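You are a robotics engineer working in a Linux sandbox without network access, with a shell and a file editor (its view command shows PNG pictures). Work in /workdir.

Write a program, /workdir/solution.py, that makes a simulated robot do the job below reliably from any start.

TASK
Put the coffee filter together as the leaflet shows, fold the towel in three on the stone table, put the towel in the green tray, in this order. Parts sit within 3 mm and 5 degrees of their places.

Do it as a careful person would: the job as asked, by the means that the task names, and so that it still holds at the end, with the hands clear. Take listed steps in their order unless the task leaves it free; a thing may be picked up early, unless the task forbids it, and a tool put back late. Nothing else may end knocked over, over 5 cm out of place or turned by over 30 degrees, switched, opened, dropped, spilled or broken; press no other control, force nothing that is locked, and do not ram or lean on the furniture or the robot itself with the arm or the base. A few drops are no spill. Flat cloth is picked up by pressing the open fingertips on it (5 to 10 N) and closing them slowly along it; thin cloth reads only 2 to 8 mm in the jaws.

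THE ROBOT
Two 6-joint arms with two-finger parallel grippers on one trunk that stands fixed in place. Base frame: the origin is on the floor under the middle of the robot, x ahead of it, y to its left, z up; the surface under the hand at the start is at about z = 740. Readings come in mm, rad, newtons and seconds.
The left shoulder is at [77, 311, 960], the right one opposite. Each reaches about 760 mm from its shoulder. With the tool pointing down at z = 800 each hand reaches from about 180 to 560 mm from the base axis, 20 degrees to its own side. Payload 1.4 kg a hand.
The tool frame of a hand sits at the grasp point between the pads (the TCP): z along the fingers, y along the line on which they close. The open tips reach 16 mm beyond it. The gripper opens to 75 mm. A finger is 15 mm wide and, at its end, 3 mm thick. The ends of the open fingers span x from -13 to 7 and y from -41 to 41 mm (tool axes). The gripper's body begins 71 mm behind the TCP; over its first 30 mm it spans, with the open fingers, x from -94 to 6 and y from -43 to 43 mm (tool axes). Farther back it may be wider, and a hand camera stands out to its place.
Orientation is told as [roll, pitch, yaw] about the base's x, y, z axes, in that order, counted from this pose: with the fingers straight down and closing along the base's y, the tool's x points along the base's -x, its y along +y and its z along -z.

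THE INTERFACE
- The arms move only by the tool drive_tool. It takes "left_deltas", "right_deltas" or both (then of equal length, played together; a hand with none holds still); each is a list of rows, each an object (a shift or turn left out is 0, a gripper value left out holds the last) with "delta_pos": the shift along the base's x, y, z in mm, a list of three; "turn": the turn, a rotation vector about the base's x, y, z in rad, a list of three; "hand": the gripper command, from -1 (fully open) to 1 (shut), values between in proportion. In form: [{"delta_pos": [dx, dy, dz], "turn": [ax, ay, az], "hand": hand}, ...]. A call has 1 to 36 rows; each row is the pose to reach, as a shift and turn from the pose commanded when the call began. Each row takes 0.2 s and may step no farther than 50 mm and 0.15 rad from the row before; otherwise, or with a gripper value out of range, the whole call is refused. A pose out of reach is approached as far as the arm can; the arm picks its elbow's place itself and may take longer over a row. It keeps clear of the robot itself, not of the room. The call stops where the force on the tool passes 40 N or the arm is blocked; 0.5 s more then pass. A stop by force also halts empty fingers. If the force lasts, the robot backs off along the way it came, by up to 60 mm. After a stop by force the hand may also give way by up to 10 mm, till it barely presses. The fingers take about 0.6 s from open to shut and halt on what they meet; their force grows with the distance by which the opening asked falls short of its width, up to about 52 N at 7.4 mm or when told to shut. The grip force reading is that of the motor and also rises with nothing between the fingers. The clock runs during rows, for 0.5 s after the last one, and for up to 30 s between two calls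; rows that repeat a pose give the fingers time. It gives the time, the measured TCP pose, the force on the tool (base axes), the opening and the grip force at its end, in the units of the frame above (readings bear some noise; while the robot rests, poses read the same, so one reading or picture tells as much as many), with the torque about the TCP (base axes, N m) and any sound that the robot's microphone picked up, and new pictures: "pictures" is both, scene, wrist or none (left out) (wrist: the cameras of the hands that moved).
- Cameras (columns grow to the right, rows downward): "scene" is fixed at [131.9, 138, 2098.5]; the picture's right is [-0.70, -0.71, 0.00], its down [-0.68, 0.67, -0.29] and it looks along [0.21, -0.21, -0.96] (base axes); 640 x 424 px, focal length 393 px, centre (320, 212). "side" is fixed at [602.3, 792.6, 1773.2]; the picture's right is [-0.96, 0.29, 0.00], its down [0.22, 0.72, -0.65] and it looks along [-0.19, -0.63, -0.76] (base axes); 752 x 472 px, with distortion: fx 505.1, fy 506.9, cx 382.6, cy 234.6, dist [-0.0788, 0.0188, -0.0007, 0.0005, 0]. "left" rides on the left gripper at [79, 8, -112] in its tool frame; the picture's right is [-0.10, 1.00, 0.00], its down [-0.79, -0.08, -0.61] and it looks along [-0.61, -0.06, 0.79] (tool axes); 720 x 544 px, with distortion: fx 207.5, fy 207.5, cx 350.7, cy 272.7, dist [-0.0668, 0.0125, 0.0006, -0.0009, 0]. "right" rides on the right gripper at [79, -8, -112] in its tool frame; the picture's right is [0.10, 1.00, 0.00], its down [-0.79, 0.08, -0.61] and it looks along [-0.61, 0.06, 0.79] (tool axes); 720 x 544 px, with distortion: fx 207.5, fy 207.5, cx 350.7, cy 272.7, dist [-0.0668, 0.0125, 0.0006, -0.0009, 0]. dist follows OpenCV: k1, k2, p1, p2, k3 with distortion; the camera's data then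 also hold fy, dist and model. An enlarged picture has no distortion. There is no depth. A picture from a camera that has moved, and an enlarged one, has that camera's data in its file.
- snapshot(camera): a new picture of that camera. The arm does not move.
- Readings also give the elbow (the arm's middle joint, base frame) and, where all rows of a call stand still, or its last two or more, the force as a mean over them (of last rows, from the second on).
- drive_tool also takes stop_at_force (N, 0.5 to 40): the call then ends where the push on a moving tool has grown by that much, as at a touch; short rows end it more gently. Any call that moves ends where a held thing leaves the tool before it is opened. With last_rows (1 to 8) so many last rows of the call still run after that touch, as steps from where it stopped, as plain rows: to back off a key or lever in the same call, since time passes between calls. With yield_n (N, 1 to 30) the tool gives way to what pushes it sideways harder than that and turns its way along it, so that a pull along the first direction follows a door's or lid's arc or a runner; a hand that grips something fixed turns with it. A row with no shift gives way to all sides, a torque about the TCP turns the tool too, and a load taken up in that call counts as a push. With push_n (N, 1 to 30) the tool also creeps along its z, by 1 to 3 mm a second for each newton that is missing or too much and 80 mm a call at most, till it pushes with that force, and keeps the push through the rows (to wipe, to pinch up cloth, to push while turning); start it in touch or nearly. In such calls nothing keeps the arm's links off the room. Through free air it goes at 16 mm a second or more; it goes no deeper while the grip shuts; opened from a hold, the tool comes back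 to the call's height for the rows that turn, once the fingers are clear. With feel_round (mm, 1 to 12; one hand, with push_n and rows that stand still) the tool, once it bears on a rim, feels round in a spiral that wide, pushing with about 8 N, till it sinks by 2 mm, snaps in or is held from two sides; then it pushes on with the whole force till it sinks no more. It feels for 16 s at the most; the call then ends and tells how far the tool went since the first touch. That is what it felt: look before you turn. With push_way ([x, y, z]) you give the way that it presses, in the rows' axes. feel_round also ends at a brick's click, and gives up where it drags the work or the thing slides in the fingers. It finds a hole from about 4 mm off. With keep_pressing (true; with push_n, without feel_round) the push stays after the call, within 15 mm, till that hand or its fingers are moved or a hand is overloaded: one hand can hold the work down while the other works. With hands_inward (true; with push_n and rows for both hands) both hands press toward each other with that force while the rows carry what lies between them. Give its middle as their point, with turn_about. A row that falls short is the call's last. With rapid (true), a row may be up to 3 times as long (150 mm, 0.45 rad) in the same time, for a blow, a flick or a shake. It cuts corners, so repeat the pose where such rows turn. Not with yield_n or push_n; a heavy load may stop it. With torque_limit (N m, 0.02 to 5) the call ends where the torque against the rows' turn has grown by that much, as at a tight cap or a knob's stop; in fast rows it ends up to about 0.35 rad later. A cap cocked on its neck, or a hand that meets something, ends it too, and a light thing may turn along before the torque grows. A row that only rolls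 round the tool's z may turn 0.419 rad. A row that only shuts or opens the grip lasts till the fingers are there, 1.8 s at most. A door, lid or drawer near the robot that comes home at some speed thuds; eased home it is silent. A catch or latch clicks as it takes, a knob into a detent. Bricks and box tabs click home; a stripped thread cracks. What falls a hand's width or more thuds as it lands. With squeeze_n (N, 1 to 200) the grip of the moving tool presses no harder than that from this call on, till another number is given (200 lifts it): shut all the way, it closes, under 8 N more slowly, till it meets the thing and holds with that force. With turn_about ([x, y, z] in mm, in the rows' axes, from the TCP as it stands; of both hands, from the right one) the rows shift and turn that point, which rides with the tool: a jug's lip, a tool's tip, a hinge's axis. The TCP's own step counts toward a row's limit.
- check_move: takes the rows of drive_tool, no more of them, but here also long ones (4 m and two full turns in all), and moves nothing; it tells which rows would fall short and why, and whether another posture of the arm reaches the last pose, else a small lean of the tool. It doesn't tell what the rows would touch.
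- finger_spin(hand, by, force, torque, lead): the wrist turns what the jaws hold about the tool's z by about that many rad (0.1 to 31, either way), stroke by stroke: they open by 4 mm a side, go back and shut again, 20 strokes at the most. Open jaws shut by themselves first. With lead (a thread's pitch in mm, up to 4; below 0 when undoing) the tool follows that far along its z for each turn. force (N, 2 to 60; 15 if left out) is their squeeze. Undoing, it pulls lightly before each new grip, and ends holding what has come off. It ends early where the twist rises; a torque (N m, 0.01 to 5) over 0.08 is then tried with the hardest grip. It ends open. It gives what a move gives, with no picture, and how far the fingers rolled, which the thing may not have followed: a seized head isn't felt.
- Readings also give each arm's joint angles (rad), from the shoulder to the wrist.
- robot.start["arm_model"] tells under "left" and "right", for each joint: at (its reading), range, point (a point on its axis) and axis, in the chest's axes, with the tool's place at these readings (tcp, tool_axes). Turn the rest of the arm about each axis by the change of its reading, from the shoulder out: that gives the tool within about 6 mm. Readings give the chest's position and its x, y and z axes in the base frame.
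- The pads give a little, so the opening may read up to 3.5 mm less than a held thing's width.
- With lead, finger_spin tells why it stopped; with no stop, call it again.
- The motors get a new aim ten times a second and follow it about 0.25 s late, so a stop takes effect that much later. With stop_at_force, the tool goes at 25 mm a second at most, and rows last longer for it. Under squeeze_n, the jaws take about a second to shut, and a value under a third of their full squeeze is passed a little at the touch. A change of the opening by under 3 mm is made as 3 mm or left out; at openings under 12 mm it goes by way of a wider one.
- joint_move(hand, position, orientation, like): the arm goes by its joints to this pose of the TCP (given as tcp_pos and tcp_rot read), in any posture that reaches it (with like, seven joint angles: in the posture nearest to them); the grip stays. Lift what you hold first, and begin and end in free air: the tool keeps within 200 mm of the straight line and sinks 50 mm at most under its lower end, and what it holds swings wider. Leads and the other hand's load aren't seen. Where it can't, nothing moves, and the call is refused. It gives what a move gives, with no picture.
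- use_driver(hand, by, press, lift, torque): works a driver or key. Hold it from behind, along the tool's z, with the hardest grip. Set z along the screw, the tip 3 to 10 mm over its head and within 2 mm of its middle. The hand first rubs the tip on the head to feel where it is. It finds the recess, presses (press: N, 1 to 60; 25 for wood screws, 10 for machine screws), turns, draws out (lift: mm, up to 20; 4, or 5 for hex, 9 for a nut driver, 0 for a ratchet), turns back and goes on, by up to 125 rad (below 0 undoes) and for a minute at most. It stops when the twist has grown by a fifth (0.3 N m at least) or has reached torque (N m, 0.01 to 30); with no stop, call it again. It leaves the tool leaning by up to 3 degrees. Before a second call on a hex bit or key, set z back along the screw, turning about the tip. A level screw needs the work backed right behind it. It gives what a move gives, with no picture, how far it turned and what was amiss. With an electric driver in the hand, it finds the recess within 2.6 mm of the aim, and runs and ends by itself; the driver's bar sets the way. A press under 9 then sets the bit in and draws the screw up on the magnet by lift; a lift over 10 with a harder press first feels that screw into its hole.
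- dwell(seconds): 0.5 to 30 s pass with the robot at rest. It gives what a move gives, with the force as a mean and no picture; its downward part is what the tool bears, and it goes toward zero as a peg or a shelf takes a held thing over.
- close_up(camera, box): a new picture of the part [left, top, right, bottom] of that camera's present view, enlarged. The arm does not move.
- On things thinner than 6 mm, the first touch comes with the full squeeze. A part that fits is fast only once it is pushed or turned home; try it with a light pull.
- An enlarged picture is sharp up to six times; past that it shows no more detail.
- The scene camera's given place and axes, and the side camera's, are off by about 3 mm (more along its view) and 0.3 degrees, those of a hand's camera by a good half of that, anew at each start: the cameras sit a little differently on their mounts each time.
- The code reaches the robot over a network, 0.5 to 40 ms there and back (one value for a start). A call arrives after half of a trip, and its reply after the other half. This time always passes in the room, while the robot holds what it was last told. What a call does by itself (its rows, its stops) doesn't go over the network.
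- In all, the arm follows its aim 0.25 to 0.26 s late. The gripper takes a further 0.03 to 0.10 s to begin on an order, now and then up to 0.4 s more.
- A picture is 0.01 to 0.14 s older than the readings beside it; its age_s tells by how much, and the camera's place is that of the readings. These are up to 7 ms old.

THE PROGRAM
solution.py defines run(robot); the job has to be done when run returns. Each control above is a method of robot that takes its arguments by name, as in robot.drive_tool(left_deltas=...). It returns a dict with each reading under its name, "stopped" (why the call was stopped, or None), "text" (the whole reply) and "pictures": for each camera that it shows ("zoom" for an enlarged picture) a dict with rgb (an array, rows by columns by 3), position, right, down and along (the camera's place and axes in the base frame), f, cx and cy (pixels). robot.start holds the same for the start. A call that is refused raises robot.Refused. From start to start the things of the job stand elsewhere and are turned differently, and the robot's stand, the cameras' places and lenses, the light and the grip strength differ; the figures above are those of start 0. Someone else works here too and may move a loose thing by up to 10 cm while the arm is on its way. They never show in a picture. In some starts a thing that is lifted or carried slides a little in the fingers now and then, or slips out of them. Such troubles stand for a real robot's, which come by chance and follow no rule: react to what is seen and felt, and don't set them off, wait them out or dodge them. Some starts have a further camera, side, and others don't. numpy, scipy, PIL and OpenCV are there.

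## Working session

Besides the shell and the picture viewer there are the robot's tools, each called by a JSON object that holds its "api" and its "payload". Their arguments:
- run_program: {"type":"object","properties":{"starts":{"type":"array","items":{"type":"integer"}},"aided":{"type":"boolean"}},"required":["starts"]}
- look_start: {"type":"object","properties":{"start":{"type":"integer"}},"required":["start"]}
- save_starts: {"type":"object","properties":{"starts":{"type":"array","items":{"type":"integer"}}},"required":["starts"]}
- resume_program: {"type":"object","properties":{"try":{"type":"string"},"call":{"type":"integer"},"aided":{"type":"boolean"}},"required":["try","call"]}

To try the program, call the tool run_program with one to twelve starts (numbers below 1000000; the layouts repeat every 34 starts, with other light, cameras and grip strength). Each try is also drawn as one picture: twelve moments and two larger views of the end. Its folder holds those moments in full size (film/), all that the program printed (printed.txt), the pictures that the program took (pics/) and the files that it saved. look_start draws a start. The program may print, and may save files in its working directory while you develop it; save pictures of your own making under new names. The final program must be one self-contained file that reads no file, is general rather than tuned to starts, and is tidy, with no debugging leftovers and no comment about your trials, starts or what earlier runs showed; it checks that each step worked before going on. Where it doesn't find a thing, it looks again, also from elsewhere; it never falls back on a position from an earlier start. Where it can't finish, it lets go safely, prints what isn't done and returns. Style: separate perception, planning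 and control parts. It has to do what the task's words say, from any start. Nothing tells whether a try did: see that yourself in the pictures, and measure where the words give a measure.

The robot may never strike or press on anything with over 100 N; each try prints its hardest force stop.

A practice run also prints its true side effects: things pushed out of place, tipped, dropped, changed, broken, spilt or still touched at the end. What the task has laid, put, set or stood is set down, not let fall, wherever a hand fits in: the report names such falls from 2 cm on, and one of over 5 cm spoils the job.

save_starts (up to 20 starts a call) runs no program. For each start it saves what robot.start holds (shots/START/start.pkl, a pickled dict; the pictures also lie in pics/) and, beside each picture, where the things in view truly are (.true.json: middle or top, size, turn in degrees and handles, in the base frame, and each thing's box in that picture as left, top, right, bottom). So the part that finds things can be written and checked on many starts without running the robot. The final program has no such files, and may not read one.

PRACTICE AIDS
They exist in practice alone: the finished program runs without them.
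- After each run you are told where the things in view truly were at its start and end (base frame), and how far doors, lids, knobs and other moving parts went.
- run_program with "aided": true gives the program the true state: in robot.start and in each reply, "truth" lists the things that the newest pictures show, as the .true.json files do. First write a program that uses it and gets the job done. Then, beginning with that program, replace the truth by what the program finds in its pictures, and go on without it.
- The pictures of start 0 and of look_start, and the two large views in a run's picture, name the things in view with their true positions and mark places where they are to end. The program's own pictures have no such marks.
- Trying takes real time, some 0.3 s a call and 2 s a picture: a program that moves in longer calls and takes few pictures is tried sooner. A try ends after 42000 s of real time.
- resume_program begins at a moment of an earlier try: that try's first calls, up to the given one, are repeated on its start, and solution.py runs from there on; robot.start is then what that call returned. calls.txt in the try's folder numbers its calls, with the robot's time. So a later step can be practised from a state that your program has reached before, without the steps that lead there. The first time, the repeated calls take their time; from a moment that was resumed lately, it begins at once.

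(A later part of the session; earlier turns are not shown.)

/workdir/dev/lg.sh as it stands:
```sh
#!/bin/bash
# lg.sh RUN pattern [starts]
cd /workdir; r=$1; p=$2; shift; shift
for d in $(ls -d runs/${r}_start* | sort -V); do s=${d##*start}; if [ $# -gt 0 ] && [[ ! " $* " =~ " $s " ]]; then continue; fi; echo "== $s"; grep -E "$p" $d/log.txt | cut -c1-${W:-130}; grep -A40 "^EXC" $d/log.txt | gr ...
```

{"api": "run_program", "payload": {"starts": [35,37,38,73,40,42,45,47,49,52,70,61], "aided": true}}

```text
start 35: the program ran to its end; ended at 501 s after 391 calls; force stops 0; side effects: none; picture: runs/038_start35/film.png
truly, at the start (base frame, mm): plain filter cup middle [474.0, 285.0, 777.0], turned 165.0 degrees; pierced filter chamber middle [317.0, 235.0, 782.0], turned 90.0 degrees; filter plunger middle [238.0, 181.0, 773.0], turned -36.0 degrees; filter lid middle [428.0, 164.0, 760.0], turned -167.0 degrees; towel middle [431.0, -143.0, 763.0], its own corners [[503.0, -146.0, 741.0], [474.0, -235.0, 741.0], [437.0, -254.0, 765.0], [358.0, -108.0, 741.0]], 23% lying open; stone table top [545.0, -100.0, 740.0], turned -90.0 degrees; towel tray top [370.0, -391.0, 744.0], turned -110.0 degrees; coffee filter board middle [352.0, 235.0, 744.0], turned -90.0 degrees; green tray middle [370.0, -391.0, 751.0], turned -110.0 degrees
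truly, at the end (base frame, mm): plain filter cup middle [473.0, 267.0, 777.0], turned 164.0 degrees; pierced filter chamber middle [472.0, 267.0, 833.0], turned 111.0 degrees; filter plunger middle [471.0, 266.0, 831.0], turned 39.0 degrees; filter lid middle [473.0, 267.0, 873.0], turned -152.0 degrees; towel middle [375.0, -397.0, 756.0], its own corners [[521.0, -450.0, 752.0], [357.0, -480.0, 766.0], [256.0, -393.0, 761.0], [491.0, -373.0, 745.0]], 36% lying open; stone table top [545.0, -100.0, 740.0], turned -90.0 degrees; towel tray top [370.0, -391.0, 744.0], turned -110.0 degrees; green tray middle [370.0, -391.0, 751.0], turned -110.0 degrees; coffee filter board middle [352.0, 235.0, 744.0], turned -90.0 degrees

start 37: the program ran to its end; ended at 602 s after 522 calls; force stops 0; side effects: none; picture: runs/038_start37/film.png
truly, at the start (base frame, mm): plain filter cup middle [529.0, 260.0, 777.0], turned 46.0 degrees; pierced filter chamber middle [270.0, 186.0, 778.0], turned 160.0 degrees; filter plunger middle [275.0, 320.0, 773.0], turned -148.0 degrees; filter lid middle [423.0, 205.0, 761.0], turned -79.0 degrees; towel middle [511.0, -58.0, 766.0], its own corners [[550.0, -69.0, 741.0], [499.0, -154.0, 741.0], [540.0, -127.0, 770.0], [462.0, 35.0, 741.0]], 17% lying open; stone table top [595.0, -50.0, 740.0], turned -90.0 degrees; towel tray top [417.0, -341.0, 744.0], turned -88.0 degrees; coffee filter board middle [402.0, 267.0, 744.0], turned -93.0 degrees; green tray middle [417.0, -341.0, 751.0], turned -88.0 degrees
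truly, at the end (base frame, mm): plain filter cup middle [493.0, 269.0, 777.0], turned 48.0 degrees; pierced filter chamber middle [393.0, 161.0, 768.0], turned 49.0 degrees; filter plunger middle [276.0, 320.0, 773.0], turned -148.0 degrees; filter lid middle [423.0, 205.0, 761.0], turned -79.0 degrees; towel middle [511.0, -58.0, 766.0], its own corners [[550.0, -69.0, 741.0], [499.0, -154.0, 741.0], [540.0, -127.0, 770.0], [462.0, 35.0, 741.0]], 17% lying open; stone table top [595.0, -50.0, 740.0], turned -90.0 degrees; towel tray top [417.0, -341.0, 744.0], turned -88.0 degrees; green tray middle [417.0, -341.0, 751.0], turned -88.0 degrees; coffee filter board middle [402.0, 267.0, 744.0], turned -93.0 degrees

start 38: the program ran to its end; ended at 620 s after 494 calls; force stops 0; side effects: none; picture: runs/038_start38/film.png
truly, at the start (base frame, mm): plain filter cup middle [577.0, 276.0, 777.0], turned -28.0 degrees; pierced filter chamber middle [318.0, 240.0, 782.0], turned -114.0 degrees; filter plunger middle [294.0, 323.0, 773.0], turned -167.0 degrees; filter lid middle [466.0, 300.0, 761.0], turned 93.0 degrees; towel middle [499.0, -58.0, 761.0], its own corners [[565.0, -69.0, 741.0], [538.0, -157.0, 741.0], [508.0, -147.0, 765.0], [416.0, 2.0, 741.0]], 23% lying open; stone table top [595.0, -50.0, 740.0], turned -90.0 degrees; towel tray top [393.0, -372.0, 744.0], turned -97.0 degrees; green tray middle [393.0, -372.0, 751.0], turned -97.0 degrees; coffee filter board middle [431.0, 298.0, 744.0], turned -87.0 degrees
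truly, at the end (base frame, mm): plain filter cup middle [397.0, 292.0, 777.0], turned -22.0 degrees; pierced filter chamber middle [397.0, 293.0, 833.0], turned -107.0 degrees; filter plunger middle [398.0, 292.0, 831.0], turned 150.0 degrees; filter lid middle [398.0, 292.0, 873.0], turned 127.0 degrees; towel middle [401.0, -376.0, 752.0], its own corners [[506.0, -369.0, 745.0], [353.0, -339.0, 745.0], [249.0, -407.0, 750.0], [519.0, -432.0, 751.0]], 36% lying open; stone table top [595.0, -50.0, 740.0], turned -90.0 degrees; towel tray top [393.0, -372.0, 744.0], turned -97.0 degrees; green tray middle [393.0, -372.0, 751.0], turned -97.0 degrees; coffee filter board middle [431.0, 298.0, 744.0], turned -87.0 degrees

start 73: the program ran to its end; ended at 674 s after 544 calls; force stops 0; side effects: none; picture: runs/038_start73/film.png
truly, at the start (base frame, mm): plain filter cup middle [520.0, 223.0, 777.0], turned -105.0 degrees; pierced filter chamber middle [410.0, 92.0, 779.0], turned 19.0 degrees; filter plunger middle [330.0, 228.0, 773.0], turned -115.0 degrees; filter lid middle [554.0, 114.0, 758.0], turned -5.0 degrees; towel middle [460.0, -211.0, 760.0], its own corners [[526.0, -224.0, 741.0], [477.0, -284.0, 741.0], [451.0, -330.0, 753.0], [359.0, -89.0, 741.0]], 29% lying open; stone table top [595.0, -150.0, 740.0], turned -90.0 degrees; towel tray top [441.0, -485.0, 744.0], turned -75.0 degrees; coffee filter board middle [406.0, 174.0, 744.0], turned -84.0 degrees; green tray middle [441.0, -485.0, 751.0], turned -75.0 degrees
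truly, at the end (base frame, mm): plain filter cup middle [471.0, 204.0, 777.0], turned -108.0 degrees; pierced filter chamber middle [472.0, 204.0, 833.0], turned 38.0 degrees; filter plunger middle [471.0, 204.0, 831.0], turned -115.0 degrees; filter lid middle [473.0, 204.0, 873.0], turned -18.0 degrees; towel middle [438.0, -508.0, 752.0], its own corners [[580.0, -533.0, 760.0], [315.0, -570.0, 776.0], [335.0, -442.0, 745.0], [542.0, -554.0, 747.0]], 35% lying open; stone table top [595.0, -150.0, 740.0], turned -90.0 degrees; towel tray top [441.0, -485.0, 744.0], turned -75.0 degrees; coffee filter board middle [406.0, 174.0, 744.0], turned -84.0 degrees; green tray middle [441.0, -485.0, 751.0], turned -75.0 degrees

start 40: the program ran to its end; ended at 706 s after 521 calls; force stops 0; side effects: none; picture: runs/038_start40/film.png
truly, at the start (base frame, mm): plain filter cup middle [526.0, 247.0, 777.0], turned 80.0 degrees; pierced filter chamber middle [490.0, 342.0, 782.0], turned -136.0 degrees; filter plunger middle [354.0, 368.0, 771.0], turned -172.0 degrees; filter lid middle [339.0, 243.0, 761.0], turned 72.0 degrees; towel middle [379.0, 31.0, 763.0], its own corners [[433.0, 37.0, 741.0], [444.0, -79.0, 741.0], [394.0, -71.0, 754.0], [272.0, 73.0, 741.0]], 25% lying open; stone table top [595.0, 0.0, 740.0], turned -90.0 degrees; towel tray top [435.0, -289.0, 744.0], turned -85.0 degrees; coffee filter board middle [453.0, 300.0, 744.0], turned -86.0 degrees; green tray middle [435.0, -289.0, 751.0], turned -85.0 degrees
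truly, at the end (base frame, mm): plain filter cup middle [427.0, 298.0, 777.0], turned 87.0 degrees; pierced filter chamber middle [427.0, 298.0, 833.0], turned -141.0 degrees; filter plunger middle [426.0, 298.0, 831.0], turned 176.0 degrees; filter lid middle [426.0, 298.0, 873.0], turned 97.0 degrees; towel middle [449.0, -283.0, 754.0], its own corners [[399.0, -243.0, 745.0], [492.0, -285.0, 745.0], [583.0, -300.0, 758.0], [317.0, -351.0, 762.0]], 36% lying open; stone table top [595.0, 0.0, 740.0], turned -90.0 degrees; towel tray top [435.0, -289.0, 744.0], turned -85.0 degrees; green tray middle [435.0, -289.0, 751.0], turned -85.0 degrees; coffee filter board middle [453.0, 300.0, 744.0], turned -86.0 degrees

start 42: the program ran to its end; ended at 477 s after 374 calls; force stops 0; side effects: none; picture: runs/038_start42/film.png
truly, at the start (base frame, mm): plain filter cup middle [592.0, 292.0, 775.0], turned -130.0 degrees; pierced filter chamber middle [322.0, 299.0, 782.0], turned -100.0 degrees; filter plunger middle [340.0, 187.0, 773.0], turned -34.0 degrees; filter lid middle [496.0, 195.0, 760.0], turned -77.0 degrees; towel middle [377.0, -43.0, 763.0], its own corners [[439.0, -45.0, 741.0], [417.0, -132.0, 741.0], [411.0, -130.0, 741.0], [278.0, -28.0, 741.0]], 20% lying open; stone table top [595.0, -50.0, 740.0], turned -90.0 degrees; towel tray top [418.0, -310.0, 744.0], turned -82.0 degrees; coffee filter board middle [436.0, 256.0, 744.0], turned -80.0 degrees; green tray middle [418.0, -310.0, 751.0], turned -82.0 degrees
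truly, at the end (base frame, mm): plain filter cup middle [467.0, 264.0, 777.0], turned -173.0 degrees; pierced filter chamber middle [467.0, 264.0, 833.0], turned -107.0 degrees; filter plunger middle [465.0, 263.0, 831.0], turned -19.0 degrees; filter lid middle [467.0, 264.0, 873.0], turned -70.0 degrees; towel middle [420.0, -305.0, 752.0], its own corners [[533.0, -234.0, 753.0], [294.0, -346.0, 745.0], [291.0, -375.0, 754.0], [564.0, -352.0, 766.0]], 33% lying open; stone table top [595.0, -50.0, 740.0], turned -90.0 degrees; towel tray top [418.0, -310.0, 744.0], turned -82.0 degrees; green tray middle [418.0, -310.0, 751.0], turned -82.0 degrees; coffee filter board middle [436.0, 256.0, 744.0], turned -80.0 degrees

start 45: the program ran to its end; ended at 526 s after 458 calls; force stops 0; side effects: none; picture: runs/038_start45/film.png
truly, at the start (base frame, mm): plain filter cup middle [534.0, 152.0, 777.0], turned 88.0 degrees; pierced filter chamber middle [382.0, 264.0, 782.0], turned 58.0 degrees; filter plunger middle [221.0, 244.0, 770.0], turned -57.0 degrees; filter lid middle [521.0, 234.0, 761.0], turned 69.0 degrees; towel middle [434.0, -112.0, 762.0], its own corners [[481.0, -128.0, 741.0], [442.0, -219.0, 741.0], [453.0, -206.0, 752.0], [454.0, 2.0, 741.0]], 21% lying open; stone table top [545.0, -100.0, 740.0], turned -90.0 degrees; towel tray top [370.0, -419.0, 744.0], turned -86.0 degrees; coffee filter board middle [385.0, 204.0, 744.0], turned -89.0 degrees; green tray middle [370.0, -419.0, 751.0], turned -86.0 degrees
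truly, at the end (base frame, mm): plain filter cup middle [457.0, 205.0, 777.0], turned 90.0 degrees; pierced filter chamber middle [458.0, 206.0, 833.0], turned 50.0 degrees; filter plunger middle [456.0, 205.0, 831.0], turned -47.0 degrees; filter lid middle [459.0, 205.0, 873.0], turned -6.0 degrees; towel middle [373.0, -410.0, 753.0], its own corners [[510.0, -467.0, 772.0], [249.0, -481.0, 745.0], [242.0, -421.0, 747.0], [436.0, -344.0, 745.0]], 33% lying open; stone table top [545.0, -100.0, 740.0], turned -90.0 degrees; towel tray top [370.0, -419.0, 744.0], turned -86.0 degrees; green tray middle [370.0, -419.0, 751.0], turned -86.0 degrees; coffee filter board middle [385.0, 204.0, 744.0], turned -89.0 degrees

start 47: the program ran to its end; ended at 758 s after 548 calls; force stops 0; side effects: none; picture: runs/038_start47/film.png
truly, at the start (base frame, mm): plain filter cup middle [590.0, 328.0, 775.0], turned 15.0 degrees; pierced filter chamber middle [496.0, 327.0, 782.0], turned 87.0 degrees; filter plunger middle [287.0, 407.0, 773.0], turned 166.0 degrees; filter lid middle [318.0, 296.0, 759.0], turned 180.0 degrees; towel middle [381.0, 87.0, 769.0], its own corners [[437.0, 78.0, 741.0], [448.0, -15.0, 741.0], [449.0, 23.0, 771.0], [369.0, 187.0, 741.0]], 17% lying open; stone table top [595.0, 50.0, 740.0], turned -90.0 degrees; towel tray top [450.0, -303.0, 744.0], turned -104.0 degrees; coffee filter board middle [425.0, 373.0, 744.0], turned -89.0 degrees; green tray middle [450.0, -303.0, 751.0], turned -104.0 degrees
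truly, at the end (base frame, mm): plain filter cup middle [456.0, 392.0, 777.0], turned -1.0 degrees; pierced filter chamber middle [456.0, 392.0, 833.0], turned 112.0 degrees; filter plunger middle [454.0, 390.0, 831.0], turned 130.0 degrees; filter lid middle [455.0, 391.0, 873.0], turned -144.0 degrees; towel middle [446.0, -298.0, 753.0], its own corners [[565.0, -384.0, 749.0], [296.0, -318.0, 760.0], [329.0, -274.0, 745.0], [584.0, -262.0, 745.0]], 33% lying open; stone table top [595.0, 50.0, 740.0], turned -90.0 degrees; towel tray top [450.0, -303.0, 744.0], turned -104.0 degrees; coffee filter board middle [425.0, 373.0, 744.0], turned -89.0 degrees; green tray middle [450.0, -303.0, 751.0], turned -104.0 degrees

start 49: the program ran to its end; ended at 593 s after 426 calls; force stops 0; side effects: none; picture: runs/038_start49/film.png
truly, at the start (base frame, mm): plain filter cup middle [548.0, 228.0, 777.0], turned -107.0 degrees; pierced filter chamber middle [373.0, 297.0, 782.0], turned -158.0 degrees; filter plunger middle [290.0, 302.0, 773.0], turned -64.0 degrees; filter lid middle [472.0, 285.0, 761.0], turned 83.0 degrees; towel middle [516.0, -39.0, 763.0], its own corners [[563.0, -44.0, 741.0], [525.0, -153.0, 741.0], [543.0, -118.0, 765.0], [554.0, 100.0, 741.0]], 21% lying open; stone table top [595.0, -50.0, 740.0], turned -90.0 degrees; towel tray top [410.0, -299.0, 744.0], turned -96.0 degrees; coffee filter board middle [438.0, 289.0, 744.0], turned -97.0 degrees; green tray middle [410.0, -299.0, 751.0], turned -96.0 degrees
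truly, at the end (base frame, mm): plain filter cup middle [547.0, 277.0, 777.0], turned -102.0 degrees; pierced filter chamber middle [546.0, 277.0, 833.0], turned -159.0 degrees; filter plunger middle [545.0, 276.0, 831.0], turned -102.0 degrees; filter lid middle [546.0, 277.0, 873.0], turned 82.0 degrees; towel middle [390.0, -289.0, 750.0], its own corners [[525.0, -365.0, 759.0], [272.0, -319.0, 778.0], [260.0, -215.0, 745.0], [505.0, -240.0, 745.0]], 34% lying open; stone table top [595.0, -50.0, 740.0], turned -90.0 degrees; towel tray top [410.0, -299.0, 744.0], turned -96.0 degrees; green tray middle [410.0, -299.0, 751.0], turned -96.0 degrees; coffee filter board middle [438.0, 289.0, 744.0], turned -97.0 degrees

start 52: the program ran to its end; ended at 418 s after 353 calls; force stops 0; side effects: none; picture: runs/038_start52/film.png
truly, at the start (base frame, mm): plain filter cup middle [522.0, 301.0, 777.0], turned 0.0 degrees; pierced filter chamber middle [450.0, 219.0, 778.0], turned 78.0 degrees; filter plunger middle [273.0, 354.0, 773.0], turned -101.0 degrees; filter lid middle [354.0, 268.0, 761.0], turned 75.0 degrees; towel middle [335.0, 17.0, 764.0], its own corners [[394.0, 20.0, 741.0], [385.0, -72.0, 741.0], [361.0, -94.0, 742.0], [269.0, 21.0, 757.0]], 18% lying open; stone table top [545.0, 0.0, 740.0], turned -90.0 degrees; towel tray top [370.0, -239.0, 744.0], turned -105.0 degrees; coffee filter board middle [385.0, 307.0, 744.0], turned -94.0 degrees; green tray middle [370.0, -239.0, 751.0], turned -105.0 degrees
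truly, at the end (base frame, mm): plain filter cup middle [489.0, 306.0, 777.0], turned 12.0 degrees; pierced filter chamber middle [489.0, 305.0, 833.0], turned 91.0 degrees; filter plunger middle [488.0, 304.0, 831.0], turned -163.0 degrees; filter lid middle [489.0, 306.0, 873.0], turned 81.0 degrees; towel middle [366.0, -242.0, 750.0], its own corners [[275.0, -147.0, 745.0], [471.0, -196.0, 746.0], [500.0, -327.0, 748.0], [232.0, -267.0, 745.0]], 34% lying open; stone table top [545.0, 0.0, 740.0], turned -90.0 degrees; towel tray top [370.0, -239.0, 744.0], turned -105.0 degrees; coffee filter board middle [385.0, 307.0, 744.0], turned -94.0 degrees; green tray middle [370.0, -239.0, 751.0], turned -105.0 degrees

start 70: the program ran to its end; ended at 983 s after 721 calls; force stops 0; side effects: checked towel is still touched; picture: runs/038_start70/film.png
truly, at the start (base frame, mm): plain filter cup middle [568.0, 279.0, 775.0], turned -71.0 degrees; pierced filter chamber middle [372.0, 250.0, 782.0], turned 91.0 degrees; filter plunger middle [272.0, 287.0, 773.0], turned 126.0 degrees; filter lid middle [468.0, 203.0, 761.0], turned 41.0 degrees; towel middle [516.0, -14.0, 763.0], its own corners [[558.0, -32.0, 741.0], [512.0, -127.0, 741.0], [546.0, -94.0, 769.0], [583.0, 88.0, 741.0]], 22% lying open; stone table top [595.0, -50.0, 740.0], turned -90.0 degrees; towel tray top [387.0, -386.0, 744.0], turned -93.0 degrees; green tray middle [387.0, -386.0, 751.0], turned -93.0 degrees; coffee filter board middle [407.0, 251.0, 744.0], turned -89.0 degrees
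truly, at the end (base frame, mm): plain filter cup middle [469.0, 271.0, 777.0], turned -106.0 degrees; pierced filter chamber middle [469.0, 272.0, 833.0], turned 95.0 degrees; filter plunger middle [470.0, 270.0, 831.0], turned 130.0 degrees; filter lid middle [469.0, 272.0, 873.0], turned -52.0 degrees; towel middle [333.0, 10.0, 749.0], its own corners [[287.0, -216.0, 741.0], [432.0, -51.0, 748.0], [293.0, 205.0, 786.0], [443.0, 71.0, 759.0]], 41% lying open; stone table top [595.0, -50.0, 740.0], turned -90.0 degrees; towel tray top [387.0, -386.0, 744.0], turned -93.0 degrees; coffee filter board middle [407.0, 251.0, 744.0], turned -89.0 degrees; mint chutney pot middle [515.0, 435.0, 523.0], turned -90.0 degrees; coffee filter leaflet middle [840.0, 203.0, 873.0], turned -92.0 degrees; long lamp stem middle [535.0, 125.0, 348.0], turned 90.0 degrees

start 61: the program ran to its end; ended at 603 s after 471 calls; force stops 0; side effects: none; picture: runs/038_start61/film.png
truly, at the start (base frame, mm): plain filter cup middle [561.0, 306.0, 777.0], turned 25.0 degrees; pierced filter chamber middle [379.0, 333.0, 779.0], turned 113.0 degrees; filter plunger middle [323.0, 207.0, 773.0], turned 38.0 degrees; filter lid middle [463.0, 280.0, 761.0], turned 111.0 degrees; towel middle [450.0, -65.0, 763.0], its own corners [[494.0, -65.0, 741.0], [452.0, -147.0, 741.0], [484.0, -141.0, 759.0], [450.0, 40.0, 741.0]], 20% lying open; stone table top [595.0, -50.0, 740.0], turned -90.0 degrees; towel tray top [430.0, -336.0, 744.0], turned -86.0 degrees; green tray middle [430.0, -336.0, 751.0], turned -86.0 degrees; coffee filter board middle [430.0, 267.0, 744.0], turned -69.0 degrees
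truly, at the end (base frame, mm): plain filter cup middle [395.0, 258.0, 777.0], turned 99.0 degrees; pierced filter chamber middle [396.0, 258.0, 833.0], turned 110.0 degrees; filter plunger middle [397.0, 256.0, 831.0], turned 48.0 degrees; filter lid middle [396.0, 257.0, 873.0], turned 130.0 degrees; towel middle [437.0, -347.0, 756.0], its own corners [[303.0, -286.0, 745.0], [569.0, -336.0, 745.0], [553.0, -244.0, 762.0], [411.0, -279.0, 745.0]], 34% lying open; stone table top [595.0, -50.0, 740.0], turned -90.0 degrees; towel tray top [430.0, -336.0, 744.0], turned -86.0 degrees; coffee filter board middle [430.0, 267.0, 744.0], turned -68.0 degrees; green tray middle [430.0, -336.0, 751.0], turned -86.0 degrees
```

```bash
cd /workdir; W=150 dev/lg.sh 038 'PACKET|WIPE|TROUBLE|FILTERFAIL|DONE|Not done|EXC'
```

```text
== 35
WIPE #353 turn_back [2.0, 2.6] span 214 hem before 237 after 274 z [3 1]
WIPE #374 fold [2.4, 1.8] span 224 hem before 219 after 275 z [18 18]
PACKET #379 t463 flaw 17 true [8 5 6 7] hems 284 275 293 x 142 out 409 at [-122  349] z 18
EXC Traceback (most recent call last):
    spy=Spy(robot); _job(spy); print('DONE t%d towel %d'%(spy.t,spy.t-DEV.get('t0',0)))
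run>run>run>run>from_table>dev_sv>survey>dev_look>TypeError: can't multiply sequence by non-int of type 'numpy.bool'>
== 37
FILTERFAIL a part of the filter is not to be found upright
FILTERFAIL a part of the filter is not to be found upright
FILTERFAIL a part of the filter is not to be found upright
Not done: put the coffee filter together; fold the towel and put it in the tray. Reason: a part of the filter is not to be found upright.
DONE t602 towel 602
== 38
WIPE #456 turn_back [2.0, 3.0] span 220 hem before 210 after 251 z [2 2]
WIPE #476 fold [2.2, 2.0] span 206 hem before 204 after 281 z [15  7]
PACKET #481 t586 flaw 7 true [8 5 3 6] hems 285 281 289 x 131 out 440 at [-68 382] z 15
EXC Traceback (most recent call last):
    spy=Spy(robot); _job(spy); print('DONE t%d towel %d'%(spy.t,spy.t-DEV.get('t0',0)))
run>run>run>run>from_table>dev_sv>survey>dev_look>TypeError: can't multiply sequence by non-int of type 'numpy.bool'>
== 40
WIPE #317 turn_back [2.0, 2.0] span 264 hem before 245 after 248 z [8 2]
WIPE #401 turn_back [2.0, 2.0] span 265 hem before 263 after 274 z [ 3 12]
WIPE #421 fold [2.0, 2.0] span 211 hem before 210 after 258 z [2 5]
PACKET #426 t536 flaw 89 true [ 3 21  6 13] hems 258 270 301 x 135 out 351 at [-41 292] z 5
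WIPE #478 turn_back [2.0, 2.0] span 245 hem before 242 after 273 z [12  3]
WIPE #503 fold [2.0, 2.0] span 213 hem before 199 after 271 z [11 29]
PACKET #508 t674 flaw 12 true [ 7 20 11 17] hems 271 271 289 x 129 out 378 at [-42 320] z 29
EXC Traceback (most recent call last):
    spy=Spy(robot); _job(spy); print('DONE t%d towel %d'%(spy.t,spy.t-DEV.get('t0',0)))
run>run>run>run>from_table>dev_sv>survey>dev_look>TypeError: can't multiply sequence by non-int of type 'numpy.bool'>
== 42
WIPE #336 turn_back [1.8, 1.8] span 263 hem before 260 after 277 z [10 13]
WIPE #356 fold [1.8, 1.8] span 208 hem before 208 after 274 z [ 8 20]
PACKET #361 t442 flaw 8 true [3 6 6 3] hems 285 274 288 x 130 out 353 at [  1 296] z 20
EXC Traceback (most recent call last):
    spy=Spy(robot); _job(spy); print('DONE t%d towel %d'%(spy.t,spy.t-DEV.get('t0',0)))
run>run>run>run>from_table>dev_sv>survey>dev_look>TypeError: can't multiply sequence by non-int of type 'numpy.bool'>
== 45
WIPE #421 turn_back [12.2, 11.8] span 216 hem before 217 after 258 z [2 1]
WIPE #440 fold [2.2, 2.4] span 215 hem before 223 after 264 z [16  2]
PACKET #445 t492 flaw 12 true [12  5  7  6] hems 264 285 288 x 135 out 442 at [  7 382] z 16
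EXC Traceback (most recent call last):
    spy=Spy(robot); _job(spy); print('DONE t%d towel %d'%(spy.t,spy.t-DEV.get('t0',0)))
run>run>run>run>from_table>dev_sv>survey>dev_look>TypeError: can't multiply sequence by non-int of type 'numpy.bool'>
== 47
WIPE #510 turn_back [2.1, 2.3] span 239 hem before 229 after 264 z [17  3]
WIPE #530 fold [2.6, 2.3] span 209 hem before 209 after 259 z [12 23]
PACKET #535 t722 flaw 16 true [11 16 13  3] hems 259 283 291 x 131 out 384 at [-162  324] z 23
EXC Traceback (most recent call last):
    spy=Spy(robot); _job(spy); print('DONE t%d towel %d'%(spy.t,spy.t-DEV.get('t0',0)))
run>run>run>run>from_table>dev_sv>survey>dev_look>TypeError: can't multiply sequence by non-int of type 'numpy.bool'>
== 49
WIPE #379 turn_back [2.9, 2.0] span 251 hem before 251 after 257 z [3 3]
WIPE #408 fold [2.0, 2.0] span 213 hem before 209 after 261 z [ 8 23]
PACKET #413 t559 flaw 12 true [ 8 15  9  1] hems 261 281 287 x 132 out 367 at [-75 308] z 23
EXC Traceback (most recent call last):
    spy=Spy(robot); _job(spy); print('DONE t%d towel %d'%(spy.t,spy.t-DEV.get('t0',0)))
run>run>run>run>from_table>dev_sv>survey>dev_look>TypeError: can't multiply sequence by non-int of type 'numpy.bool'>
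== 52
WIPE #305 turn_back [2.5, 2.5] span 235 hem before 224 after 244 z [ 2 13]
WIPE #335 fold [2.5, 2.2] span 212 hem before 206 after 248 z [4 3]
PACKET #340 t385 flaw 7 true [ 3  2 18 13] hems 279 248 291 x 130 out 326 at [-61 270] z 4
EXC Traceback (most recent call last):
    spy=Spy(robot); _job(spy); print('DONE t%d towel %d'%(spy.t,spy.t-DEV.get('t0',0)))
run>run>run>run>from_table>dev_sv>survey>dev_look>TypeError: can't multiply sequence by non-int of type 'numpy.bool'>
== 61
TROUBLE #316 the hands have no room to lay the towel run>from_both_hands>lift>go>first_fit
WIPE #380 turn_back [2.6, 1.9] span 252 hem before 258 after 268 z [13  2]
WIPE #406 turn_back [2.6, 1.9] span 254 hem before 229 after 242 z [15  3]
WIPE #432 turn_back [2.2, 1.9] span 230 hem before 241 after 273 z [2 1]
WIPE #453 fold [1.9, 2.6] span 207 hem before 217 after 247 z [22  5]
PACKET #458 t568 flaw 24 true [12 31 18  6] hems 247 280 286 x 129 out 287 at [-15 236] z 22
EXC Traceback (most recent call last):
    spy=Spy(robot); _job(spy); print('DONE t%d towel %d'%(spy.t,spy.t-DEV.get('t0',0)))
run>run>run>run>from_table>dev_sv>survey>dev_look>TypeError: can't multiply sequence by non-int of type 'numpy.bool'>
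== 70
EXC Traceback (most recent call last):
    spy=Spy(robot); _job(spy); print('DONE t%d towel %d'%(spy.t,spy.t-DEV.get('t0',0)))
run>run>run>run>dev_g>    if J.rig.robot.t>DEV.get('limit',1e9)+60: raise SystemError('time')>SystemError: time>
== 73
WIPE #481 turn_back [2.8, 2.3] span 249 hem before 277 after 276 z [ 5 11]
WIPE #506 turn_back [2.3, 2.1] span 264 hem before 257 after 270 z [ 8 15]
WIPE #526 fold [1.8, 1.8] span 214 hem before 213 after 268 z [14 18]
PACKET #531 t640 flaw 6 true [ 7 13  2 15] hems 268 271 283 x 131 out 433 at [ 47 379] z 18
EXC Traceback (most recent call last):
    spy=Spy(robot); _job(spy); print('DONE t%d towel %d'%(spy.t,spy.t-DEV.get('t0',0)))
run>run>run>run>from_table>dev_sv>survey>dev_look>TypeError: can't multiply sequence by non-int of type 'numpy.bool'>
```

```bash
cd /workdir; ls; ls dev; wc -l src/*.py
```

```text
__pycache__
dev
notes
pics
runs
shots
solution.py
src
src_032
start0
S.py
cal0.py
cal1.py
cal10.pkl
cal2.py
cal23.pkl
cal27.pkl
cal3.py
calv.py
calw.py
calx.py
cl0.py
cl1.py
common.py
e1.py
e10.py
e11.py
e12.py
e13.py
e14.py
e15.py
e16.py
e17.py
e18.py
e19.py
e2.py
e20.py
e21.py
e22.py
e3.py
e4.py
e5.py
e6.py
e7.py
e8.py
e9.py
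ed.py
fl.py
harness.py
lg.sh
lib0.py
lib1.py
lib1b.py
m.png
m2.png
mk.sh
mont.py
off.py
pick.py
res.sh
t1.py
t10.py
t11.py
t12.py
t13.py
t14.py
t15.py
t16.py
t17.py
t18.py
t19.py
t2.py
t20.py
t21.py
t22.py
t23.py
t24.py
t25.py
t26.py
t27.py
t28.py
t29.py
t3.py
t30.py
t31.py
t32.py
t33.py
t34.py
t35.py
t36.py
t4.py
t5.py
t6.py
t7.py
t8.py
t9.py
tops.sh
tw.py
undefined.py
v1.py
v2.py
var_28.txt
var_29.txt
var_33.txt
var_34.txt
var_41.txt
vis.py
z_wrap.py
    23 src/a_head.py
   278 src/b_geometry.py
   162 src/d_room.py
   105 src/dd_parts.py
   236 src/e_towel.py
   127 src/f_plan.py
   123 src/fa_plan_filter.py
   283 src/fb_plan_towel.py
   286 src/g_control.py
   120 src/h_job.py
    99 src/k_cloth.py
   369 src/l_filter_job.py
   241 src/m_towel_job.py
    22 src/n_run.py
  2474 total
```

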